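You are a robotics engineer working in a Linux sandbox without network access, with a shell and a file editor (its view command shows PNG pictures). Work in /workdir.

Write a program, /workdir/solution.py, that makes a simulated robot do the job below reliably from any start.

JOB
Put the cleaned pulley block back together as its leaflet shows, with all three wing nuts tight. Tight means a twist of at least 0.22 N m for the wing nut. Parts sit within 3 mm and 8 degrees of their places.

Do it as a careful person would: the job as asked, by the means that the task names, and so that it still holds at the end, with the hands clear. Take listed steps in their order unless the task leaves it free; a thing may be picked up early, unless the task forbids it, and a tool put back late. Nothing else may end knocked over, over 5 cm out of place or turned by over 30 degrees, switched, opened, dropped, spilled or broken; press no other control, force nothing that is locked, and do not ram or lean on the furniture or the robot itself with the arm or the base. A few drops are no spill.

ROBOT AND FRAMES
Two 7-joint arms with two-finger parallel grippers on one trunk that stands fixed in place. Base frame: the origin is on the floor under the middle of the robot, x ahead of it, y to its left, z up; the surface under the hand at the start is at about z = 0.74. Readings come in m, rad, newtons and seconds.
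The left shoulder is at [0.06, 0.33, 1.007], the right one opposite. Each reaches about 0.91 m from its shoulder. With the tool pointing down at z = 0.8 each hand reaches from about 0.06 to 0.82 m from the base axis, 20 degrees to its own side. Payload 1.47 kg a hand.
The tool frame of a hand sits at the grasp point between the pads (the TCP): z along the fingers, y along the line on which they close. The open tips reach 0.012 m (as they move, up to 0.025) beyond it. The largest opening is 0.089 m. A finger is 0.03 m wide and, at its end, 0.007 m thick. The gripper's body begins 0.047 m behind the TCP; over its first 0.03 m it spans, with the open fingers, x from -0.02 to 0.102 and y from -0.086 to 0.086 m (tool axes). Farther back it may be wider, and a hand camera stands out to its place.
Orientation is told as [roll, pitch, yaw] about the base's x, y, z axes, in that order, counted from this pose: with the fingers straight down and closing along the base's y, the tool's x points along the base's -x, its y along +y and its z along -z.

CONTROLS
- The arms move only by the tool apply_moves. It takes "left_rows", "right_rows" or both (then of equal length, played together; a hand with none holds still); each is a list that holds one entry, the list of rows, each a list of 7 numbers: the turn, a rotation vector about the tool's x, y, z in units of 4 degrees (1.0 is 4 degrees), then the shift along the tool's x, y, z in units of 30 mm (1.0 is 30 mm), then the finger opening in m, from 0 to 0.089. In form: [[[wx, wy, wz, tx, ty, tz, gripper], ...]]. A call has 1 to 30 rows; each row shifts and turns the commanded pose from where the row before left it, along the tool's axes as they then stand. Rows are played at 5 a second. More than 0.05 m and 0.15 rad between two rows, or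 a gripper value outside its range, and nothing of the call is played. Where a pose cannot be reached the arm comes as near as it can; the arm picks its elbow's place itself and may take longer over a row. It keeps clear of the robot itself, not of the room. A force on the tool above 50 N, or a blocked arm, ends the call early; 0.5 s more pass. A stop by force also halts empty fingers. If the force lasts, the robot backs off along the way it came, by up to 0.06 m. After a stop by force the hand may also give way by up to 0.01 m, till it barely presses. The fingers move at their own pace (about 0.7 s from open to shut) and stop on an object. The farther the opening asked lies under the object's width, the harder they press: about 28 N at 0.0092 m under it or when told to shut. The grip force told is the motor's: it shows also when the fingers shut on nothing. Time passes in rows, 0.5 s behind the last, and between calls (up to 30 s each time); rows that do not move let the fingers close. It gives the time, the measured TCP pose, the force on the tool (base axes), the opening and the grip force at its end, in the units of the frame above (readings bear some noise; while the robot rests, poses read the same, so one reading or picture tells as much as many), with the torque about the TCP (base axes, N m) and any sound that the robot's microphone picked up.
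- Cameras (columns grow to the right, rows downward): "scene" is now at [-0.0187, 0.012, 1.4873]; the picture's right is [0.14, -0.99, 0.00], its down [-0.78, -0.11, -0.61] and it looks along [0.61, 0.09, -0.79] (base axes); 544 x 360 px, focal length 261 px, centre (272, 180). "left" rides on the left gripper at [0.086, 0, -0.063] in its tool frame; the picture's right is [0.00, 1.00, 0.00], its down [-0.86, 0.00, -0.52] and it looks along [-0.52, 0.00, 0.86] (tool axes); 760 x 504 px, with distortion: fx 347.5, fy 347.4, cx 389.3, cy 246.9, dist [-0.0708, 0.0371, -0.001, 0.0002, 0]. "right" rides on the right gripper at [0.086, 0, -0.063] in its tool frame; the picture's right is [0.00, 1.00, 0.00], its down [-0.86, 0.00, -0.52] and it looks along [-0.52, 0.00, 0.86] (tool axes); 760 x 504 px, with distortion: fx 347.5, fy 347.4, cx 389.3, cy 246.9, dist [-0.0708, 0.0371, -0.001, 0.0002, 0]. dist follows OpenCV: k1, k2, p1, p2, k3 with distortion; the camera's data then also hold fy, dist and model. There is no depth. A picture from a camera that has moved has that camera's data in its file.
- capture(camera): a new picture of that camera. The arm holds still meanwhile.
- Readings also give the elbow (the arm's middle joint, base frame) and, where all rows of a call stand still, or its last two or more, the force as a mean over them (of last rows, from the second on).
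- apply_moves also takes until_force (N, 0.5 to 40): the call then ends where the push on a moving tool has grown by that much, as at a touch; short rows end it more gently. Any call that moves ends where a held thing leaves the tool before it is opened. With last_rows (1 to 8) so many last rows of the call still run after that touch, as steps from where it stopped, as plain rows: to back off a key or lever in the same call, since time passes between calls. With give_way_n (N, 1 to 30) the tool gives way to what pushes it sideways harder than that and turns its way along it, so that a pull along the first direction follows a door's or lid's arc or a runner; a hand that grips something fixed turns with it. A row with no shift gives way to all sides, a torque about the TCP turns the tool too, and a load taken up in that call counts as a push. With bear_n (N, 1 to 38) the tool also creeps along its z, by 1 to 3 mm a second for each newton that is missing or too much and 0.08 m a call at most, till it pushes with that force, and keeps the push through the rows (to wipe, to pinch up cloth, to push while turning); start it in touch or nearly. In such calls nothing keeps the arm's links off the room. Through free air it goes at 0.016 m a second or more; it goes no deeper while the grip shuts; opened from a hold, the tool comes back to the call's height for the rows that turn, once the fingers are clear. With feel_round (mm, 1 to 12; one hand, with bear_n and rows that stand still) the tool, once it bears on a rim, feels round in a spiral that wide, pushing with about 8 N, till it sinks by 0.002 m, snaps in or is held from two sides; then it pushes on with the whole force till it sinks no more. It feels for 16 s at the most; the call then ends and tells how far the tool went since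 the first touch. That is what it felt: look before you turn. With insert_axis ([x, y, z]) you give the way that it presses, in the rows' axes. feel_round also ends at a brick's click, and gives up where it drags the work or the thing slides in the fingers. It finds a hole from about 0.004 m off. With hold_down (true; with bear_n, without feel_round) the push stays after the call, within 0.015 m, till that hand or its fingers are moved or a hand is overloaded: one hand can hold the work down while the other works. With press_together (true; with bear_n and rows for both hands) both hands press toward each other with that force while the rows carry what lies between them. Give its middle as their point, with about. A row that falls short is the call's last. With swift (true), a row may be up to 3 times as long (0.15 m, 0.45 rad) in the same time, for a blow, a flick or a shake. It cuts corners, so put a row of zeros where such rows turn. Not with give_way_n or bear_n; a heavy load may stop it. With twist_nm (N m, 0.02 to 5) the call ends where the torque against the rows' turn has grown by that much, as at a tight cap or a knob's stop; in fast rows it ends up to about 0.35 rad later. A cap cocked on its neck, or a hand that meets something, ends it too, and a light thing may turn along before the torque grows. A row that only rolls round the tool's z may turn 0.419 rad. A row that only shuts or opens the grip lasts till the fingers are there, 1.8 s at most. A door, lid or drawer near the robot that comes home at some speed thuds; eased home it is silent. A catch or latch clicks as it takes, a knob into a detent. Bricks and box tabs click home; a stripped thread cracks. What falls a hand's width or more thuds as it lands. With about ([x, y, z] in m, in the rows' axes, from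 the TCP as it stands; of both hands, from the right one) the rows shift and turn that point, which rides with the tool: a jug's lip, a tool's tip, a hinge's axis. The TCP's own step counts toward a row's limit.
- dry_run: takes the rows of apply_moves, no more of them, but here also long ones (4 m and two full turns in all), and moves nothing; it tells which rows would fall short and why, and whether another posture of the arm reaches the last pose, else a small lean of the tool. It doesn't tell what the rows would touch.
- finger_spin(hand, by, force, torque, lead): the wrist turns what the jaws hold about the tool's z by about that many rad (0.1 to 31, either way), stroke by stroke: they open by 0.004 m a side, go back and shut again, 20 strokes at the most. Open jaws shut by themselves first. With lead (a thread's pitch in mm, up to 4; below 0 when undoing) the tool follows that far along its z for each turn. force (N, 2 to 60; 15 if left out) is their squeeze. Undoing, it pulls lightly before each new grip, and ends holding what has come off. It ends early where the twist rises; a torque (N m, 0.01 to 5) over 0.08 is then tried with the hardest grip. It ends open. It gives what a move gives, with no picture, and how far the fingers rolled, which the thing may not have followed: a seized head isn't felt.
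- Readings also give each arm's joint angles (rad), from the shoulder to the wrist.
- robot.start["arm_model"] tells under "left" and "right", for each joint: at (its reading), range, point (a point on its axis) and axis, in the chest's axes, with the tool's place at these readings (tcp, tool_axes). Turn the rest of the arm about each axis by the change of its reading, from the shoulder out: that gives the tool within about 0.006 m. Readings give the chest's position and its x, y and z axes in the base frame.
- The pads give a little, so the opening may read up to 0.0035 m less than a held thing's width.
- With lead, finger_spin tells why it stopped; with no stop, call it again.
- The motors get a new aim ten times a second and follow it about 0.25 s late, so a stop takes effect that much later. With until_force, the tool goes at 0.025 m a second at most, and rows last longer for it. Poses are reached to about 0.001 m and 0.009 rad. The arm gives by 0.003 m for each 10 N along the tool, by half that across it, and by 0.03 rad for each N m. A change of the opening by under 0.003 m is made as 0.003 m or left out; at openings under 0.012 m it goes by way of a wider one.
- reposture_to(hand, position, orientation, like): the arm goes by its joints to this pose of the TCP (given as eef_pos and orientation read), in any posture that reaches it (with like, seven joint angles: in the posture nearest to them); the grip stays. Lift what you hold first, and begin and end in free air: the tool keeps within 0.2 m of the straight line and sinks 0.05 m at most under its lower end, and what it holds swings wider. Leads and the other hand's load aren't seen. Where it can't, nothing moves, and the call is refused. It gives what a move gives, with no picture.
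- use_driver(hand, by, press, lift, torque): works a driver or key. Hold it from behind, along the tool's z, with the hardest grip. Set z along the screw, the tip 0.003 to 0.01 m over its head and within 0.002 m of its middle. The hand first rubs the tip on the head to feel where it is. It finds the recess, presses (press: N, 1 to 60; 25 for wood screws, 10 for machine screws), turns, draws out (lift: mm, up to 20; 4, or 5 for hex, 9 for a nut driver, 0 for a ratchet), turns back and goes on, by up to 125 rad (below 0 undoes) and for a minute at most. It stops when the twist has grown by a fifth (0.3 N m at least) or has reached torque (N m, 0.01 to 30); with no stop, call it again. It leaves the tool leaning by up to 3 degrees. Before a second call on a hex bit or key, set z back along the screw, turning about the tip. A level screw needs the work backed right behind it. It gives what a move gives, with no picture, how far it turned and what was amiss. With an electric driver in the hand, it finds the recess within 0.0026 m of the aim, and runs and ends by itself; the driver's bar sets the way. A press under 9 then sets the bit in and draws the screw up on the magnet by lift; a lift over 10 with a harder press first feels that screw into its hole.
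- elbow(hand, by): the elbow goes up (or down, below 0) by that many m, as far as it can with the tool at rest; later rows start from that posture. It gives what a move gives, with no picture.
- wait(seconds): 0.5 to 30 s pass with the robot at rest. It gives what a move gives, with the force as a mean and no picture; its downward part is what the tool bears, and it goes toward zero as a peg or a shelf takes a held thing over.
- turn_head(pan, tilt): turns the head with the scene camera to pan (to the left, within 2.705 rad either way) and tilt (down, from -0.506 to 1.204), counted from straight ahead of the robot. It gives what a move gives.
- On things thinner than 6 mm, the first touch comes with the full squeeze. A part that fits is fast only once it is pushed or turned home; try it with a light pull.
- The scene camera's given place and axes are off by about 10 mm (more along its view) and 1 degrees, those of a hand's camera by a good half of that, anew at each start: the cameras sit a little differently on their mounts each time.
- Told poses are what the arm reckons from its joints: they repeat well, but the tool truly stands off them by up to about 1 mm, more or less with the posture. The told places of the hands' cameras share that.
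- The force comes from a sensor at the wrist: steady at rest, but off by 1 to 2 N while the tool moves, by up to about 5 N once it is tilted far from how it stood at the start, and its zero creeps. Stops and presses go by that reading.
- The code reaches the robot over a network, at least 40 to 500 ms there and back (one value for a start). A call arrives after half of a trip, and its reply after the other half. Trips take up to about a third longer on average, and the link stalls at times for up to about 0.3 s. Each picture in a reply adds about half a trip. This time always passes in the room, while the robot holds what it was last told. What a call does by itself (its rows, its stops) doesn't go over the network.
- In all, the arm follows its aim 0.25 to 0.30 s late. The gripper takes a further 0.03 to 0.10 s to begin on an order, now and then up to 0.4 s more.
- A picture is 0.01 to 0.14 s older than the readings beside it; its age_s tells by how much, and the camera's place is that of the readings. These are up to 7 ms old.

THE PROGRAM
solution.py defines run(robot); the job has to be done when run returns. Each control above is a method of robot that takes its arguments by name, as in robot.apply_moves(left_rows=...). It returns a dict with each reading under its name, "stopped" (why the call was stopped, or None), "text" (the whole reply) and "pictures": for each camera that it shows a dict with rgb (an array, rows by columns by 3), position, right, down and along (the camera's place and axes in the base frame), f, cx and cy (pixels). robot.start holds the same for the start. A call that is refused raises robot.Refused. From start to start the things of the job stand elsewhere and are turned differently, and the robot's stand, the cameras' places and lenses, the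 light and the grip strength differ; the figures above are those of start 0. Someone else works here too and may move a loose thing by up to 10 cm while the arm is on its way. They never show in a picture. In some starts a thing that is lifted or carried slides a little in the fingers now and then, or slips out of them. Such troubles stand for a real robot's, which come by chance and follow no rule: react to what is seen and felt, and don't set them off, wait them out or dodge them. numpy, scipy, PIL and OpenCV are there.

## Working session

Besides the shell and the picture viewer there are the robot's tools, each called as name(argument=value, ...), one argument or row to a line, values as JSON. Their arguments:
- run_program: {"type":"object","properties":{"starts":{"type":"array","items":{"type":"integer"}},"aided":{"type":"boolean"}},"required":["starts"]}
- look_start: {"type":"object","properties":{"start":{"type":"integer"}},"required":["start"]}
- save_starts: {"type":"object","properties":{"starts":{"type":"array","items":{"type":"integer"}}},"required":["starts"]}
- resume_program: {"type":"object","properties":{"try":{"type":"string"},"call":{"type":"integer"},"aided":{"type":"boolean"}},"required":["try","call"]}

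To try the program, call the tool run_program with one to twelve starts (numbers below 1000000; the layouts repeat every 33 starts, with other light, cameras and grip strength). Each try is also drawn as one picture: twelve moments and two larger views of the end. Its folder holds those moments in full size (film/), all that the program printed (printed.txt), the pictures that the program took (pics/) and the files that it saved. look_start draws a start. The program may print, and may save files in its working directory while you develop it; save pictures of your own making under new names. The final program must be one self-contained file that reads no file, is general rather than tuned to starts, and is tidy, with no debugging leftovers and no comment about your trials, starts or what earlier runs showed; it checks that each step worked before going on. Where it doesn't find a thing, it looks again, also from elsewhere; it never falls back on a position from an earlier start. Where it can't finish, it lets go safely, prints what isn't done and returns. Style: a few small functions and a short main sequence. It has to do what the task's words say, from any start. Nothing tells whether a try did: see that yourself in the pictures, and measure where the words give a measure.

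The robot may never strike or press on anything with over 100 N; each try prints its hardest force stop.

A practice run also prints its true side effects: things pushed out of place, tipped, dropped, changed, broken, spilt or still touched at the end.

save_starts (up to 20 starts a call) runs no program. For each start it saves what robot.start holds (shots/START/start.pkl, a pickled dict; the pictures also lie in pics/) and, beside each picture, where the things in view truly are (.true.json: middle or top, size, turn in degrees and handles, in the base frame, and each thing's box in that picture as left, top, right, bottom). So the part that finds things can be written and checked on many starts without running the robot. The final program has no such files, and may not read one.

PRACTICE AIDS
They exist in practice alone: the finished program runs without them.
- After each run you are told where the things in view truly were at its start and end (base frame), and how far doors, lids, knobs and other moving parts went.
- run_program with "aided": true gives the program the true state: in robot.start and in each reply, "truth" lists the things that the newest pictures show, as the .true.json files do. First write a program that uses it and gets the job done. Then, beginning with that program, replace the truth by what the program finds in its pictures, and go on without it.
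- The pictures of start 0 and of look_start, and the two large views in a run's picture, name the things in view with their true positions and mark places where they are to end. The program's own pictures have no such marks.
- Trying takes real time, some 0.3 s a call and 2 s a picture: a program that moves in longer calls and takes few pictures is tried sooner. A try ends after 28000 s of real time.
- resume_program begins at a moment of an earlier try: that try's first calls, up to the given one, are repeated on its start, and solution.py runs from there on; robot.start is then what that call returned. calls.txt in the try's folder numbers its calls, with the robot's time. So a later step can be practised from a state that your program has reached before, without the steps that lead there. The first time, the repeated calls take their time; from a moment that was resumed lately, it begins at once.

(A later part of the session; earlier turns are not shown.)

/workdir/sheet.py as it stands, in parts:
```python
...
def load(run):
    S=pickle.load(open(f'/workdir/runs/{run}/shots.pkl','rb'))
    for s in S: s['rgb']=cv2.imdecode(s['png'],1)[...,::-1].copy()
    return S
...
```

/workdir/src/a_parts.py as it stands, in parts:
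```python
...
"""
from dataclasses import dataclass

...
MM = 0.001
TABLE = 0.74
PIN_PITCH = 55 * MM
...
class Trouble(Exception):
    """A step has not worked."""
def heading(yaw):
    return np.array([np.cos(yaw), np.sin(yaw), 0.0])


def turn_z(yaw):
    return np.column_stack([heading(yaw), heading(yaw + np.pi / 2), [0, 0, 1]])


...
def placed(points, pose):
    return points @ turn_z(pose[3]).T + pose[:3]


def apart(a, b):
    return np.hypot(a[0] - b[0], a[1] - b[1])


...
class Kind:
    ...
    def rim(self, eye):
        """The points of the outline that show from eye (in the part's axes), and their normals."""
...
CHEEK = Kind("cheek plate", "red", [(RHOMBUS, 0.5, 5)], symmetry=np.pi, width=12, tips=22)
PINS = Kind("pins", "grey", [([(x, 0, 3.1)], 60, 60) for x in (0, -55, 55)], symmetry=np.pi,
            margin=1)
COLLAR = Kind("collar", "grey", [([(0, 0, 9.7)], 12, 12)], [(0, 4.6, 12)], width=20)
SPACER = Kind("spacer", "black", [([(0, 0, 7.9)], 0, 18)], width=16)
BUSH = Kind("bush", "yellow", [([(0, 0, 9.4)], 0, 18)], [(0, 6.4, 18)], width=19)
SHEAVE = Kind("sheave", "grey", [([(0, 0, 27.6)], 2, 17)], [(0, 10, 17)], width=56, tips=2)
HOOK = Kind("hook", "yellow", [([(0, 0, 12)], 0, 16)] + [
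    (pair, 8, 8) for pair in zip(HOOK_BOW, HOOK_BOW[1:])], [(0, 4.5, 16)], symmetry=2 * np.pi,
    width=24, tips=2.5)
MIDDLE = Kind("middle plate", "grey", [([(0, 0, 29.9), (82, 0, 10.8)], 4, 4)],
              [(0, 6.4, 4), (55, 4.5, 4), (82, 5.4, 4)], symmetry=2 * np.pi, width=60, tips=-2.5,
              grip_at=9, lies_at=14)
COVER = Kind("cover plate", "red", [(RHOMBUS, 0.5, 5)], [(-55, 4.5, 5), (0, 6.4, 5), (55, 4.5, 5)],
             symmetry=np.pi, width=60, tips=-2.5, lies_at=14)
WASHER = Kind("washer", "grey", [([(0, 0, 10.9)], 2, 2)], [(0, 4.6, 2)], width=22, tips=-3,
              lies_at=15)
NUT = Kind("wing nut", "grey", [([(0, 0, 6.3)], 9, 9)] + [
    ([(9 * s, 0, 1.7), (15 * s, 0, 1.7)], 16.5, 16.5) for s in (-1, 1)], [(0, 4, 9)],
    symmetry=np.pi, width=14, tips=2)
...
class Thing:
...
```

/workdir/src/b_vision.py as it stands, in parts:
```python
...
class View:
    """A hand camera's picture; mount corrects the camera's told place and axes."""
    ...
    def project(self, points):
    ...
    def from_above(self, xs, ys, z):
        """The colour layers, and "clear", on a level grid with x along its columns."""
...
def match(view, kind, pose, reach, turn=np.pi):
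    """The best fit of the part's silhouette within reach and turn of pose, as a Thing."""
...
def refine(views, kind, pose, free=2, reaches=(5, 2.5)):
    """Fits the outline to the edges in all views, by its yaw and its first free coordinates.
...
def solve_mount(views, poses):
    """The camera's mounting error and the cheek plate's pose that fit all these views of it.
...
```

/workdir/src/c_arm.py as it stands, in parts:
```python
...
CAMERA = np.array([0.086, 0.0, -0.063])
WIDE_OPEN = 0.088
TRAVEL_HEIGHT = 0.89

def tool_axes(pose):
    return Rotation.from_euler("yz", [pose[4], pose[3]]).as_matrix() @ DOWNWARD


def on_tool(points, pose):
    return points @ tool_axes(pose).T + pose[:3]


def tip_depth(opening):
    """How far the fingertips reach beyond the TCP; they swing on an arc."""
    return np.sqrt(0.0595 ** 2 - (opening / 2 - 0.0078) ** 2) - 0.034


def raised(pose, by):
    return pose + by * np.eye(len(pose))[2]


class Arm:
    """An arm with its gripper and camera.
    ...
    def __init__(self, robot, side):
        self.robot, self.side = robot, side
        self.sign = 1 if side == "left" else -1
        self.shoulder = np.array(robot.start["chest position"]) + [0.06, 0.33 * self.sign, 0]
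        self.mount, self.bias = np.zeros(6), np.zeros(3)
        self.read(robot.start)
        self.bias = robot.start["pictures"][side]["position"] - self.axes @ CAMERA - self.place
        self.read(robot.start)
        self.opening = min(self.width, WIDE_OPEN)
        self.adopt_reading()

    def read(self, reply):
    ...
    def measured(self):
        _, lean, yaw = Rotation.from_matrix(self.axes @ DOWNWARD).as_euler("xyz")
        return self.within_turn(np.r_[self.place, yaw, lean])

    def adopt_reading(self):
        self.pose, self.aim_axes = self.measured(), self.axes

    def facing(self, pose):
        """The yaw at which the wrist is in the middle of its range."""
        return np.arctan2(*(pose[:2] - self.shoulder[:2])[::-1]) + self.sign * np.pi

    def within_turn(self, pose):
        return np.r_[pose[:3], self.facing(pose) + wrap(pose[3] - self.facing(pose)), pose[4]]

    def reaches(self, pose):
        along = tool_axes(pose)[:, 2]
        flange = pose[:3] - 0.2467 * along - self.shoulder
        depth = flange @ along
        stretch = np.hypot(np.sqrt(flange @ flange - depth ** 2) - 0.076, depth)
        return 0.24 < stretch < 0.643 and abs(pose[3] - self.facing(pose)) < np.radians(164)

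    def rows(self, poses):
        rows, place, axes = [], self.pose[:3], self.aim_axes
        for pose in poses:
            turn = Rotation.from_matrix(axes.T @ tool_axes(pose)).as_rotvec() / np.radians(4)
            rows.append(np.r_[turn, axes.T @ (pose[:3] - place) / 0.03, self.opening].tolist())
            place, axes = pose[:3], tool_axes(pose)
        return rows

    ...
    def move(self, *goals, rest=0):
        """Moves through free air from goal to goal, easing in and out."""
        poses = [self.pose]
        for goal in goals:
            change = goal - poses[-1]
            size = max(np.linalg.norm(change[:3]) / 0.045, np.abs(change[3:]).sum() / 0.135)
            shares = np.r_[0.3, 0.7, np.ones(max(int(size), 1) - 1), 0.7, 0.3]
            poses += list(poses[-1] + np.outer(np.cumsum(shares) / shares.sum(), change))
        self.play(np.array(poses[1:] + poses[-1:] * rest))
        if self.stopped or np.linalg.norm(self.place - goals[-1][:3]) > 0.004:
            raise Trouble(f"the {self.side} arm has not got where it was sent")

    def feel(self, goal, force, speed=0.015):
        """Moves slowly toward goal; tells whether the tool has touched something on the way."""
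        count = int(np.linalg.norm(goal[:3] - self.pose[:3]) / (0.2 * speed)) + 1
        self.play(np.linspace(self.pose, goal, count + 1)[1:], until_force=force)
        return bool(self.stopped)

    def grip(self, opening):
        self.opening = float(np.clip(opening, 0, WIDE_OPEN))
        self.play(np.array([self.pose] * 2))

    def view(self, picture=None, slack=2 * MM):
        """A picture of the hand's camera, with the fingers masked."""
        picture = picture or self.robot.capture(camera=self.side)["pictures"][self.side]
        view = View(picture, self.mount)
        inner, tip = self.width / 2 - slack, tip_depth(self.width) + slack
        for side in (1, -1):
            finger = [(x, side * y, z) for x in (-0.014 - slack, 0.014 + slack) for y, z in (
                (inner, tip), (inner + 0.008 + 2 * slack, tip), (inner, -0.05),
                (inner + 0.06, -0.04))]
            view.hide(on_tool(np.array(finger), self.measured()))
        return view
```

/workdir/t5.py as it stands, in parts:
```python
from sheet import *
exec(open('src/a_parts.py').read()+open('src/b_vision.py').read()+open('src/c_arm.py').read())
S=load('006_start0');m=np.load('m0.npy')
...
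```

View /workdir/v/a.png

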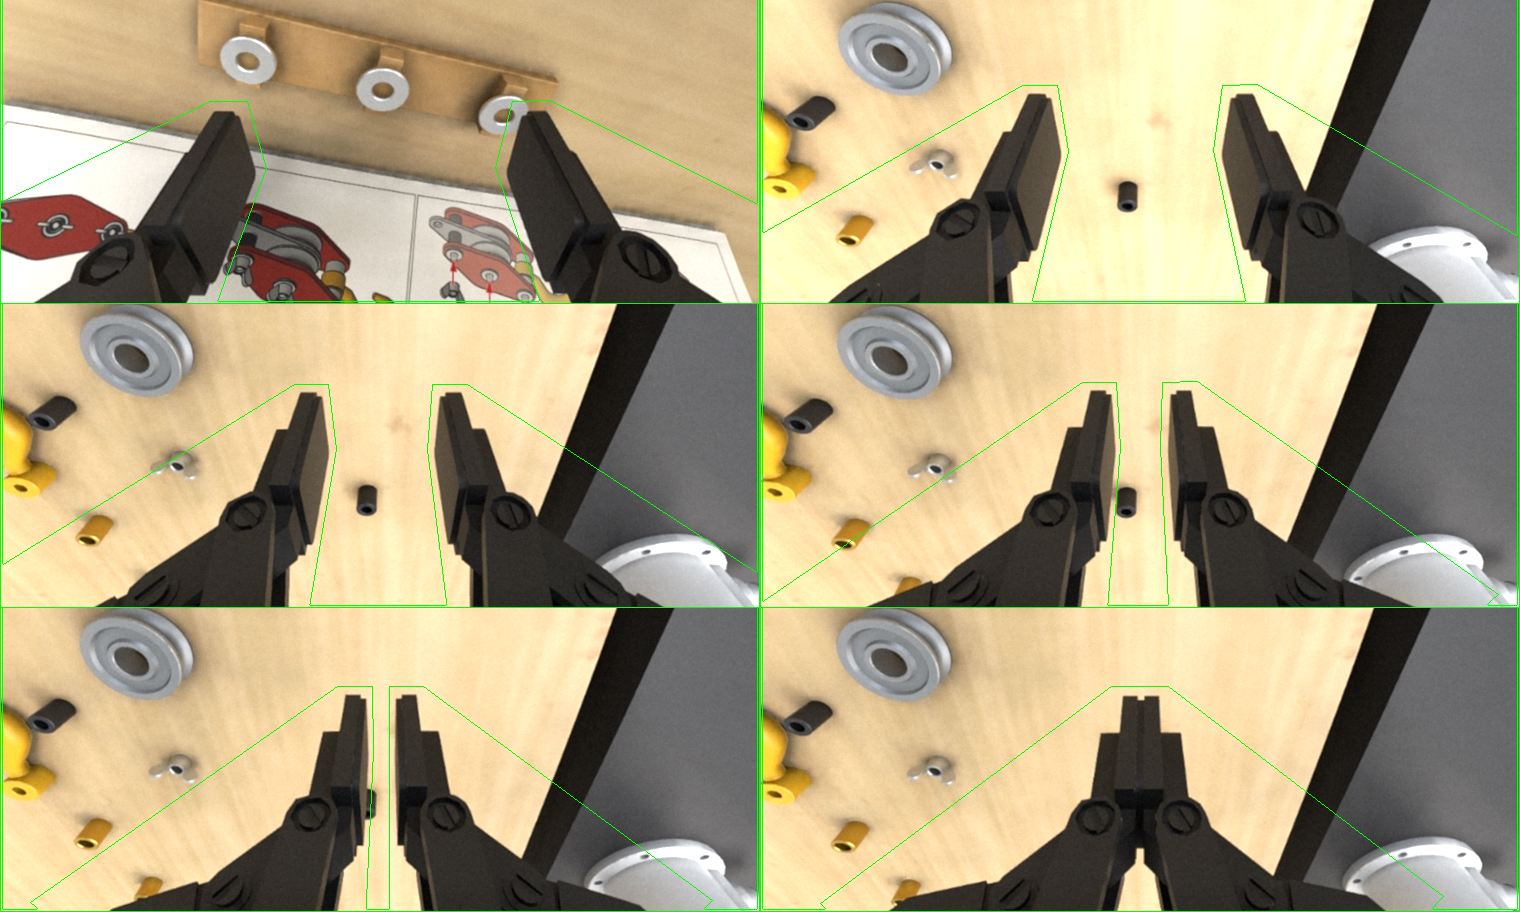

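```bash
cd /workdir && python3 - <<'EOF'
s=open('src/c_arm.py').read()
s=s.replace("(inner + 0.06, -0.04))]","(inner + 0.045, -0.04))]").replace("TRAVEL_HEIGHT = 0.89","TRAVEL_HEIGHT = 0.86")
s=s.replace('''        self.mount, self.bias = np.zeros(6), np.zeros(3)
        self.read(robot.start)
        self.bias = robot.start["pictures"][side]["position"] - self.axes @ CAMERA - self.place
        self.read(robot.start)
        self.opening = min(self.width, WIDE_OPEN)
        self.adopt_reading()
''','''        self.mount, self.bias, self.opening = np.zeros(6), np.zeros(3), WIDE_OPEN
        self.read(robot.start)
        self.adopt_reading()
''')
s=s.replace('''        for goal in goals:
            change = goal - poses[-1]
''','''        for goal in goals:
            change = goal - poses[-1]
            if np.abs(change).max() < 1e-6 and goal is not goals[-1]:
                continue
''')
s=s.replace('''        view = View(picture, self.mount)
''','''        view = View(picture, self.mount)
        error = view.told_eye - view.told_axes @ CAMERA_AXES @ CAMERA - self.place
        self.bias, self.place = self.bias + 0.3 * error, self.place + 0.3 * error
''')
s=s.replace("WIDE_OPEN = 0.088","CAMERA_AXES = np.array([[0, 1, 0], [-0.8557, 0, -0.5174], [-0.5174, 0, 0.8557]])\nWIDE_OPEN = 0.088")
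s=s.replace('''    def rows(self, poses):''','''    def above(self, pose):
        """The pose at travel height, drawn in as far as the arm's reach demands."""
        high = raised(pose, max(TRAVEL_HEIGHT - pose[2], 0))
        inward = np.r_[heading(self.facing(pose)), 0, 0]
        drawn = (high + inward * by for by in np.arange(0, 0.06, 0.005))
        return next(filter(self.reaches, drawn), high)

    def rows(self, poses):''')
open('src/c_arm.py','w').write(s)
EOF
cat > src/d_bench.py <<'EOF'


# ---------------------------------------------------------------- the bench

CELL = 2 * MM
XS, YS = np.arange(0.14, 1.0, CELL), np.arange(-0.6, 0.8, CELL)
BODY = np.array([(x, side * y, z) for side in (1, -1) for x, y, z in (
    (0.02, 0.04, 0.025), (-0.02, 0.04, 0.025), (0.02, 0.075, -0.05), (-0.02, 0.075, -0.05),
    (0.07, 0.05, -0.05), (0.11, 0.03, -0.05), (0.11, 0.03, -0.09), (-0.05, 0.03, -0.1),
    (0.06, 0.06, -0.2), (-0.06, 0.06, -0.2))])


def cells(points):
    return np.round((points[..., :2] - [XS[0], YS[0]]) / CELL).astype(np.int32)


def gap_at(gaps, points):
    column, row = np.moveaxis(cells(points).clip(0, [len(XS) - 1, len(YS) - 1]), -1, 0)
    return gaps[row, column]


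def disc(radius):
    return cv2.getStructuringElement(cv2.MORPH_ELLIPSE, (2 * round(radius / CELL) + 1,) * 2)


def footprint(thing, margin):
    mask = np.zeros((len(YS), len(XS)), np.uint8)
    for xy, *_ in thing.kind.solids:
        cv2.fillConvexPoly(mask, cells(placed(np.pad(xy, ((0, 0), (0, 1))), thing.pose)), 1)
    return cv2.dilate(mask, disc(margin)) > 0


class Bench:
    """The loose parts that have been seen, and a map of where the table is bare."""

    def __init__(self):
        self.things = []
        self.bare = np.zeros((len(YS), len(XS)), bool)
        self.tall_gaps = np.zeros(self.bare.shape)

    def chart(self, view):
        """Adds the bare wood that a view shows; whatever large patch is left counts as tall."""
        flat, clear = view.from_above(XS, YS, TABLE + 0.008)
        wood = (clear > 0) & (np.max(list(flat.values()), axis=0) < 0.45)
        self.bare |= cv2.morphologyEx(wood.astype(np.uint8), cv2.MORPH_OPEN, disc(4 * MM)) > 0
        tall = cv2.morphologyEx((~self.bare).astype(np.uint8), cv2.MORPH_OPEN, disc(0.04)) > 0
        self.tall_gaps = distance_transform_edt(~(tall & (XS > 0.4))) * CELL

    def clears(self, pose):
        """Whether a hand at pose keeps off the tall things."""
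        points = on_tool(BODY, pose)
        return ((gap_at(self.tall_gaps, points) > 0.004) | (points[:, 2] > TABLE + 0.29)).all()

    def gaps(self, ignored=None):
        """The distance of each cell from the nearest thing on the table."""
        bare = self.bare | footprint(ignored, 8 * MM) if ignored else self.bare.copy()
        for thing in self.things:
            if thing is not ignored:
                bare &= ~footprint(thing, 0)
        return distance_transform_edt(bare) * CELL

    def free_spot(self, points, yaws, near):
        """The pose near a place at which points have the most bare table around them."""
        gaps = self.gaps()
        spots = np.array([(x, y, TABLE, yaw) for x in np.arange(0.3, 0.56, 0.01)
                          for y in np.arange(-0.15, 0.151, 0.01) + near[1] for yaw in yaws])
        return max(spots, key=lambda spot: min(gap_at(gaps, placed(points, spot)).min(), 0.065)
                   - 0.05 * apart(spot, near))

    def remove(self, thing):
        self.things.remove(thing)
        self.bare |= footprint(thing, 8 * MM)
EOF
cat > src/e_job.py <<'EOF'


# ---------------------------------------------------------------- the job

LOOK_HEIGHT = 0.21
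LOOK_LEAN = np.radians(20)
LEANS = np.radians([0, 15, 25, 35, 45, 55, -15, -25])


@dataclass
class Hold:
    """How a part sits in a hand: its pose as seen from the upright hand, and the hand's lean."""
    kind: Kind
    offset: np.ndarray
    lean: float

    @classmethod
    def planned(cls, kind, turn, lean, tips):
        contact = np.array([-np.sign(lean) * 0.007, 0, tip_depth(kind.width)])
        contact = on_tool(contact, np.r_[0, 0, 0, 0, lean])
        rise = tips + 0.004 * abs(np.sin(lean))
        return cls(kind, np.r_[contact - turn_z(turn) @ [kind.grip_at, 0, rise], turn], lean)

    def hand(self, pose):
        yaw = pose[3] - self.offset[3]
        return np.r_[pose[:3] - turn_z(yaw) @ self.offset[:3], yaw, self.lean]

    def part(self, hand):
        return np.r_[placed(self.offset[:3], hand), hand[3] + self.offset[3]]


class Job:
    def __init__(self, robot):
        self.arms = [Arm(robot, "left"), Arm(robot, "right")]
        self.bench = Bench()
        self.block = None
        for arm in self.arms:
            self.bench.chart(arm.view(robot.start["pictures"][arm.side], slack=8 * MM))

    def allows(self, arm, pose):
        return arm.reaches(pose) and self.bench.clears(pose)

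    def park(self, arm):
        goal = np.array([0.3, 0.42 * arm.sign, 0.96, arm.sign * np.pi / 2, 0])
        if np.abs(arm.pose - goal).max() > 0.01:
            self.travel(arm, goal, alone=False)

    def travel(self, arm, goal, alone=True):
        """Takes a hand up, over and down to goal, with the other hand out of its way."""
        if alone:
            self.park(self.arms[arm is self.arms[0]])
        route = [arm.above(arm.pose), arm.above(goal)]
        if not all(self.allows(arm, pose) for pose in np.linspace(*route, 20)[1:-1]):
            middle = np.mean(route, axis=0)[:3].clip(max=[0.45, 0.35, 2])
            route[1:1] = [np.r_[middle, pose[3:]] for pose in route]
        arm.move(*route, goal, rest=1)

    def look(self, arm, point, yaw, height=LOOK_HEIGHT):
        """A view of a point of the table, from as nearly straight above as can be."""
        inward = heading(arm.facing(point))
        for back, turn, lean in product((0, 0.03, 0.06, 0.1, 0.15), np.radians(
                [0, 30, -30, 60, -60, 90, -90, 135, -135, 180]), np.radians([20, 35, 50, 0])):
            eye = np.r_[point[:2], TABLE + height] + back * inward
            axes = tool_axes(np.r_[eye, yaw + turn, lean])
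            pose = arm.within_turn(np.r_[eye - axes @ CAMERA, yaw + turn, lean])
            right, down, along = CAMERA_AXES @ axes.T @ (np.r_[point[:2], TABLE] - eye)
            if -0.4 < down / along < 0.12 and abs(right / along) < 0.7 and self.allows(arm, pose):
                self.travel(arm, pose)
                return arm.view()
        raise Trouble("found no pose to look from")

    def calibrate(self, arm, pose):
        """Works out the camera's mounting error from views of the cheek plate all round."""
        views, poses = [], []
        for i, turn in enumerate(np.radians([-140, -100, -60, -20, 20, 60, 100, 140]) * arm.sign):
            yaw = arm.facing(pose) + turn
            aside = heading(yaw + np.pi / 2) * (0, 0.06, 0, -0.06)[i % 4]
            views.append(self.look(arm, pose[:3] + aside, yaw, (0.2, 0.28)[i % 2]))
            rough = match(views[-1], CHEEK, pose, 0.03, 0.2)
            poses.append(refine(views[-1:], CHEEK, rough.pose, 3, (8, 5, 2.5)).pose)
        arm.mount, pose = solve_mount(views, poses)
        return np.r_[pose[:2], TABLE, pose[3]]

    def plan_grasp(self, thing):
        """The arm and the hold that take a thing with the least lean and room for the fingers."""
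        kind, gaps, plans = thing.kind, self.bench.gaps(thing), []
        turns = np.radians([0, 180] if kind.symmetry else np.arange(0, 360, 15))
        if kind is WASHER:
            turns = np.radians([0, 180, 12, -12, 168, 192])
        reach = kind.width / 2 + 0.013
        fingers = np.array([(x, y * s, 0.02) for x in (-0.014, 0, 0.014)
                            for y in (reach - 0.007, reach) for s in (1, -1)])
        for arm, turn, lean in product(self.arms, turns, LEANS):
            hold = Hold.planned(kind, turn, lean, kind.tips)
            hand = arm.within_turn(hold.hand(thing.pose))
            if self.allows(arm, hand) and self.allows(arm, raised(hand, 0.035)):
                room = gap_at(gaps, on_tool(fingers, hand)).min()
                cost = (abs(lean) + (lean != 0) + 50 * max(0.012 - room, 0)
                        + apart(hand, arm.shoulder) + 0.03 * abs(abs(hand[3]) - np.pi / 2))
                plans.append((cost, arm, hold))
        if not plans:
            raise Trouble(f"no hand reaches the {kind.name}")
        return min(plans, key=lambda plan: plan[0])[1:]
EOF
sed -i 's/^from dataclasses import dataclass/from dataclasses import dataclass\nfrom itertools import product/' src/a_parts.py
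cat > lib.py <<'EOF'
"""dev loader"""
import glob,pickle,json,time,sys,os
for _f in sorted(glob.glob('/workdir/src/*.py')): exec(compile(open(_f).read(),_f,'exec'))
np.set_printoptions(precision=2,suppress=True,linewidth=200)
NM={'red pinned cheek plate':CHEEK,'grooved sheave':SHEAVE,'brass bush':BUSH,'tall black spacer':SPACER,'short silver collar':COLLAR,'yellow hook':HOOK,'grey middle plate':MIDDLE,'red cover plate':COVER,'wide washer':WASHER,'wing nut':NUT}
def truth_things(s):
    T={}
    for c in('scene','left','right'):
        for t in json.load(open(f'/workdir/shots/{s}/pics/000_{c}.true.json'))['things']: T[(t['name'],*t['centre'])]=t
    out=[]
    for t in T.values():
        k=NM[t['name']];yaw=np.radians(t['yaw']);p=np.r_[t['centre'][:2],k.lies_at,yaw]
        if k is HOOK: p[:3]+=heading(yaw)*0.0335;p[3]=yaw+np.pi
        if k is MIDDLE: p[:3]-=heading(yaw)*0.0315
        if k is WASHER: p[3]=yaw+np.pi/2
        out.append(Thing(k,p,1))
    return out
class Spy:
    def __init__(s,robot):
        s.robot=robot;s.start=robot.start;s.Refused=robot.Refused;s.n=0;s.f=open('log.txt','w');s.pics=open('pics.pkl','wb');s.np=0;s.last=robot.start
    def say(s,*a): print(f'[{s.n}]',*a,file=s.f,flush=True)
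    def __getattr__(s,name):
        fn=getattr(s.robot,name)
        def call(**kw):
            s.n+=1;r=fn(**kw)
            if name=='capture':
                p=dict(r['pictures'][kw['camera']]);p['png']=cv2.imencode('.png',p.pop('rgb')[...,::-1])[1];p.update(hand=kw['camera'],n=s.n,read={k:v for k,v in s.last.items() if k not in('pictures','truth')},truth=r.get('truth'))
                pickle.dump(p,s.pics);s.pics.flush();s.say('   pic',s.np);s.np+=1
            elif name!='dry_run':
                s.last=r;h='left' if 'left_rows' in kw or kw.get('hand')=='left' else 'right'
                rows=kw.get(h+'_rows');o={k:v for k,v in kw.items() if 'rows' not in k}
                s.say('   ',name[:5],h[0],len(rows[0]) if rows else '',o or '',r[h+'_eef_pos'],np.degrees(r[h+'_orientation']).round(1).tolist(),'F',r[h+'_force'],'M',r[h+'_moment'],'w',r[h+'_grip_width'],r[h+'_grip_force'],'t',r['time_s'],r['stopped'] or '',*[f'{k}={v}' for k,v in r.items() if 'sound' in k or 'microph' in k or 'heard' in k])
            return r
        return call
def pics(run):
    out=[];f=open(glob.glob(f'/workdir/runs/{run}*/pics.pkl')[0],'rb')
    while True:
        try: p=pickle.load(f)
        except EOFError: return out
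        out.append(p)
def rgb(p):
    if 'rgb' not in p: p['rgb']=cv2.imdecode(p['png'],1)[...,::-1].copy()
    return p['rgb']
def sheet(ims,cols,out='/workdir/v/a.png',scale=1):
    ims=[cv2.resize(i,None,fx=scale,fy=scale,interpolation=cv2.INTER_AREA) for i in ims]
    while len(ims)%cols: ims.append(np.zeros_like(ims[0]))
    cv2.imwrite(out,np.vstack([np.hstack(ims[i:i+cols]) for i in range(0,len(ims),cols)])[...,::-1])
def overlay(im,v,kind,pose,size=300,h=30):
    pts,_=kind.rim(turn_z(-pose[3])@(v.eye-pose[:3]));uv=v.project(placed(pts,pose));c=np.round(uv.mean(0)).astype(int)
    h=int(max(h,np.abs(uv-c).max()+8));sc=size/2/h
    im=cv2.warpAffine(im,np.array([[sc,0,-(c[0]-h)*sc],[0,sc,-(c[1]-h)*sc]]),(size,size),flags=cv2.INTER_CUBIC)
    for q in (uv-c+h)*sc: cv2.circle(im,tuple(np.round(q).astype(int)),1,(0,255,0),-1)
    return im
def mm(p): return np.round(np.r_[p[:3]*1e3,np.degrees(p[3:])],2)
EOF
cat > solution.py <<'EOF'
import sys; sys.path.insert(0,'/workdir')
from lib import *
def pick(job,thing,say):
    arm,hold=job.plan_grasp(thing);k=thing.kind
    arm.opening=WIDE_OPEN
    v=job.look(arm,placed(np.array([0.033*(k in(HOOK,MIDDLE)),0,0]),thing.pose),hold.hand(thing.pose)[3])
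    a=match(v,k,thing.pose,0.015,0.3);b=refine([v],k,a.pose)
    say('seen',k.name,arm.side,'lean',np.degrees(hold.lean),mm(thing.pose),mm(a.pose),round(a.score,2),mm(b.pose),round(b.score,2))
    thing.pose=b.pose;hand=arm.within_turn(hold.hand(thing.pose))
    arm.opening=k.width+0.012
    job.travel(arm,raised(hand,0.045 if k is CHEEK else 0.03))
    t=arm.feel(hand,6,0.024);say('at grasp',t,mm(arm.measured()-hand))
    arm.grip(0);say('gripped',arm.width,mm(arm.measured()-hand))
    job.bench.remove(thing)
    arm.move(raised(arm.pose,0.035),rest=1)
    inhand(arm,hold,say)
    return arm,hold
def inhand(arm,hold,say):
    if hold.kind is CHEEK: return
    v=arm.view(slack=0.0005);e=hold.part(arm.measured());b=refine([v],hold.kind,e,2,(8,4,2.5))
    say('in hand',mm(np.r_[turn_z(-arm.pose[3])@(b.pose-e)[:3],b.pose[3]-e[3]]),round(b.score,2))
    return b.pose-e
def see_block(job,arm,hold,yaw,say):
    big=hold is not None and hold.kind.radius>0.04
    v=job.look(arm,job.block[:3]+heading(yaw+np.pi/2)*0.06*big,yaw,0.23 if big else 0.21)
    a=match(v,PINS,job.block,0.008,0.1);b=refine([v],PINS,a.pose,2,(2.5,2));c=refine([v],CHEEK,job.block)
    say('block',mm(a.pose-job.block),round(a.score,2),mm(b.pose-job.block),round(b.score,2),'cheek',mm(c.pose-job.block),round(c.score,2))
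    job.block=b.pose
def place(job,arm,hold,pin,level,say):
    k=hold.kind
    def hand_at(z):
        p=np.r_[placed(np.array([pin*PIN_PITCH,0,z]),job.block),job.block[3]+np.pi*(k is MIDDLE)]
        if k in (HOOK,MIDDLE): yaws=[p[3]]
        elif k.symmetry: yaws=[p[3],p[3]+np.pi]
        else: yaws=[p[3]+hold.offset[3],p[3]+hold.offset[3]+np.pi]
        return min((arm.within_turn(hold.hand(np.r_[p[:3],y])) for y in yaws),key=lambda h:abs(h[3]-arm.facing(h)))
    see_block(job,arm,hold,hand_at(0)[3],say)
    job.travel(arm,hand_at(0.075));inhand(arm,hold,say)
    t=arm.feel(hand_at(0.052),4,0.012);say('entry',t,mm(arm.measured()-hand_at(0)))
    if not t: t=arm.feel(hand_at(level*MM-0.002),5,0.02);say('seat',t,level,mm(arm.measured()-hand_at(0)))
    arm.grip(k.width+0.008);arm.move(hand_at(0.08))
def run(robot):
    spy=Spy(robot);say=spy.say;job=Job(spy);B=job.bench;B.things=truth_things(0)
    for arm,ys in zip(job.arms,((-0.02,0.16,0.34),(0,-0.18))):
        for y in ys:
            pose=np.array([0.58,y+arm.sign*0.086,0.98,arm.sign*np.pi/2,0]);job.travel(arm,pose);B.chart(arm.view(slack=8*MM))
    cv2.imwrite('map.png',(B.bare*150+(B.tall_gaps>0)*100).astype(np.uint8).T[::-1,::-1])
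    cheek=[t for t in B.things if t.kind is CHEEK][0];arm,_=job.plan_grasp(cheek)
    cheek.pose=job.calibrate(arm,cheek.pose);say('mount',arm.side,arm.mount*1e3,mm(cheek.pose))
    arm,hold=pick(job,cheek,say)
    site=B.free_spot(np.array([(x,0,0) for x in np.arange(-0.08,0.12,0.02)]),np.radians([0,90,180,270]),np.array([0.4,0]));say('site',mm(site))
    hand=min((arm.within_turn(hold.hand(site+[0,0,0,t])) for t in(0,np.pi)),key=lambda h:abs(h[3]-arm.facing(h)))
    job.travel(arm,raised(hand,0.02));t=arm.feel(raised(hand,-0.003),4);say('down',t,mm(arm.measured()-hand));arm.grip(0.03);arm.move(raised(hand,0.05));arm.opening=WIDE_OPEN
    job.block=site
    for arm in job.arms:
        job.block=job.calibrate(arm,job.block);say('mount',arm.side,arm.mount*1e3,mm(job.block),arm.bias*1e3)
    for k,pin,level in ((COLLAR,1,5),(SPACER,-1,5),(BUSH,0,5),(SHEAVE,0,5),(HOOK,1,17),(MIDDLE,0,23)):
        thing=min((t for t in B.things if t.kind is k),key=lambda t:t.pose[0])
        arm,hold=pick(job,thing,say);place(job,arm,hold,pin,level,say)
    see_block(job,arm,None,arm.pose[3],say)
EOF
```

```text
(no output)
```

run_program(
  starts=[0],
)

```text
start 0: the program crashed; ended at 329 s after 142 calls; force stops 0; side effects: pb hook is still touched; picture: runs/009_start0/film.png
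truly, at the start (base frame, m): red pinned cheek plate middle [0.574, -0.028, 0.77], turned -172.0 degrees; grooved sheave middle [0.493, 0.456, 0.748], turned -153.0 degrees; brass bush middle [0.572, 0.35, 0.749], turned -41.0 degrees; tall black spacer middle [0.343, 0.203, 0.749], turned -127.0 degrees; short silver collar middle [0.891, -0.135, 0.746], turned 176.0 degrees; grooved sheave middle [0.474, 0.067, 0.748], turned 86.0 degrees; brass bush middle [0.584, 0.25, 0.749], turned -171.0 degrees; tall black spacer middle [0.551, 0.115, 0.749], turned -68.0 degrees; short silver collar middle [0.408, -0.012, 0.746], turned -39.0 degrees; yellow hook middle [0.604, 0.15, 0.748], turned 93.0 degrees; grey middle plate middle [0.576, -0.183, 0.756], turned -93.0 degrees; red cover plate middle [0.667, -0.174, 0.756], turned -93.0 degrees; wide washer middle [0.696, 0.172, 0.756], turned -85.0 degrees; wide washer middle [0.7, 0.118, 0.756], turned -85.0 degrees; wide washer middle [0.705, 0.063, 0.756], turned -85.0 degrees; wing nut middle [0.484, 0.167, 0.749], turned 167.0 degrees
truly, at the end (base frame, m): red pinned cheek plate middle [0.33, 0.002, 0.77], turned -90.0 degrees; grooved sheave middle [0.493, 0.456, 0.748], turned -153.0 degrees; grooved sheave middle [0.33, 0.004, 0.767], turned 89.0 degrees; brass bush middle [0.584, 0.25, 0.749], turned -171.0 degrees; tall black spacer middle [0.551, 0.115, 0.749], turned -68.0 degrees; short silver collar middle [0.329, 0.062, 0.801], turned -31.0 degrees; yellow hook middle [0.408, -0.003, 0.869], turned -96.0 degrees; grey middle plate middle [0.576, -0.183, 0.756], turned -93.0 degrees; wide washer middle [0.696, 0.172, 0.756], turned -85.0 degrees; wide washer middle [0.7, 0.118, 0.756], turned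 -85.0 degrees; wing nut middle [0.484, 0.167, 0.749], turned 167.0 degrees; batten rest middle [0.622, -0.172, 0.747], turned -93.0 degrees; rusty size twenty-four socket middle [0.515, -0.435, 0.758], turned -90.0 degrees; rusty size seventeen socket middle [0.515, -0.37, 0.754], turned -90.0 degrees; rusty size fourteen socket middle [0.515, -0.5, 0.753], turned -90.0 degrees; rusty size twelve socket middle [0.58, -0.435, 0.752], turned -90.0 degrees
Traceback (most recent call last):
  File "solution.py", line 59, in run
    arm,hold=pick(job,thing,say);place(job,arm,hold,pin,level,say)
                                 ~~~~~^^^^^^^^^^^^^^^^^^^^^^^^^^^^
  File "solution.py", line 37, in place
    see_block(job,arm,hold,hand_at(0)[3],say)
    ~~~~~~~~~^^^^^^^^^^^^^^^^^^^^^^^^^^^^^^^^
  File "solution.py", line 25, in see_block
    v=job.look(arm,job.block[:3]+heading(yaw+np.pi/2)*0.06*big,yaw,0.23 if big else 0.21)
  File "/workdir/src/e_job.py", line 68, in look
    self.travel(arm, pose)
    ~~~~~~~~~~~^^^^^^^^^^^
  File "/workdir/src/e_job.py", line 56, in travel
    arm.move(*route, goal, rest=1)
    ~~~~~~~~^^^^^^^^^^^^^^^^^^^^^^
  File "/workdir/src/c_arm.py", line 119, in move
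    raise Trouble(f"the {self.side} arm has not got where it was sent")
lib.Trouble: the left arm has not got where it was sent
```

```bash
cd /workdir && grep -v '^\[[0-9]*\]     ' runs/009_start0/log.txt | grep -v ' pic '; tail -3 runs/009_start0/log.txt | cut -c1-250
```

```text
[28] mount right [ 3.01  1.   -0.08 -9.63 -4.93 -9.73] [ 573.47  -27.5   740.   -171.64]
[30] seen cheek plate right lean 0.0 [ 573.47  -27.5   740.   -171.64] [ 573.47  -27.5   740.   -171.64] 0.73 [ 573.26  -27.47  740.   -171.67] 0.94
[32] at grasp False [ 0.45  0.68  0.05 -0.04  0.  ]
[33] gripped 0.012 [ 0.55  0.68  0.35 -0.04  0.11]
[34] site [330.   0. 740.  90.]
[36] down True [ 0.71 -0.19  0.35 -0.01  0.11]
[55] mount left [ 1.93  2.3  -0.48  8.22  8.86  1.47] [331.58   0.22 740.    90.12] [0.42 0.53 0.25]
[73] mount right [  2.86   0.66  -0.63 -11.27  -3.66 -10.54] [330.72  -0.04 740.    90.18] [0.09 0.55 0.15]
[76] seen collar right lean 0.0 [408. -12. 740. -39.] [407.5 -11.5 740.  -39. ] 0.87 [407.49 -11.38 740.   -39.  ] 1.0
[78] at grasp False [-0.15 -0.07  0.22 -0.17  0.  ]
[79] gripped 0.0192 [-0.25 -0.07  0.52 -0.17  0.  ]
[81] in hand [-0.28 -0.16  0.    0.  ] 0.86
[83] block [-0.8  2.   0.  -0.3] 0.36 [-0.69  2.56  0.   -0.52] 0.27 cheek [-0.17  0.02  0.   -0.02] 0.94
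[85] in hand [ 0.25 -0.18  0.    0.  ] 0.9
[86] entry True [ 0.32  0.48 60.75  0.04  0.11]
[90] seen spacer right lean 0.0 [ 343.  203.  740. -127.] [ 344.  203.  740. -127.] 0.81 [ 343.57  203.13  740.   -127.  ] 0.94
[92] at grasp False [ 0.23 -0.08 -0.06 -0.06  0.  ]
[93] gripped 0.016 [ 0.33 -0.28 -0.06 -0.06  0.  ]
[95] in hand [0.27 0.05 0.   0.  ] 0.53
[97] block [ 2.    1.2   0.   -2.07] 0.32 [ 2.59  1.48  0.   -1.92] 0.32 cheek [ 0.43 -2.57  0.    0.53] 0.94
[99] in hand [0.06 0.02 0.   0.  ] 0.53
[100] entry True [ 0.32  0.08 60.42  0.08  0.23]
[105] seen bush left lean 0.0 [572. 350. 740. -41.] [572.5 350.5 740.  -41. ] 0.85 [572.42 350.37 740.   -41.  ] 0.61
[107] at grasp False [ 0.58 -0.95 -0.84 -0.09  0.29]
[108] gripped 0.0184 [ 0.58 -0.75 -0.54 -0.09  0.17]
[110] in hand [-0.72  0.29  0.    0.  ] 0.26
[112] block [-2.8  -1.6   0.    4.14] 0.52 [-2.77 -1.4   0.    4.08] 0.49 cheek [-0.28 -1.35  0.    1.35] 0.53
[114] in hand [-0.59  0.24  0.    0.  ] 0.3
[115] entry False [-0.73 -0.49 51.38 -0.09  0.17]
[116] seat True 5 [ 0.27 -0.99 46.68 -0.09  0.17]
[120] seen sheave left lean 0.0 [474.  67. 740.  86.] [474.92  67.92 740.    86.  ] 0.9 [474.61  68.21 740.    86.  ] 0.4
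[122] at grasp False [ 0.18 -1.27 -0.28 -0.17  0.  ]
[123] gripped 0.056 [ 0.38 -1.07 -0.28 -0.17  0.  ]
[125] in hand [-0.71  0.09  0.    0.  ] 0.29
[127] block [ 0.    2.    0.   -1.18] 0.49 [ 0.01  2.41  0.   -1.21] 0.33 cheek [-0.35  1.97  0.   -0.55] 0.5
[129] in hand [-1.48 -0.86  0.    0.  ] 0.19
[130] entry False [-0.4  -0.05 51.35 -0.08  0.11]
[131] seat True 5 [-0.4   0.05 22.95 -0.08  0.  ]
[135] seen hook left lean 0.0 [602.25 183.45 740.   273.  ] [603.45 183.45 740.   272.34] 0.87 [604.03 183.23 740.   270.71] 0.41
[137] at grasp False [ 0.19 -0.82 -0.32 -0.3   0.11]
[138] gripped 0.024 [ 0.19 -0.82 -0.32 -0.3   0.11]
[140] in hand [-0.27  0.28  0.    1.75] 0.25
[140] in hand [-0.27  0.28  0.    1.75] 0.25
[141]     apply l 30  [0.402, -0.0411, 0.8791] [0.0, 18.9, -99.9] F [-0.6, 0.7, -1.9] M [-0.15, -0.09, -0.01] w 0.024 27.9 t 327.5 
[142]     apply l 7  [0.4024, -0.0407, 0.8801] [0.0, 18.7, -99.5] F [-0.1, 0.9, -1.8] M [-0.17, -0.04, -0.01] w 0.024 27.4 t 328.6 
```

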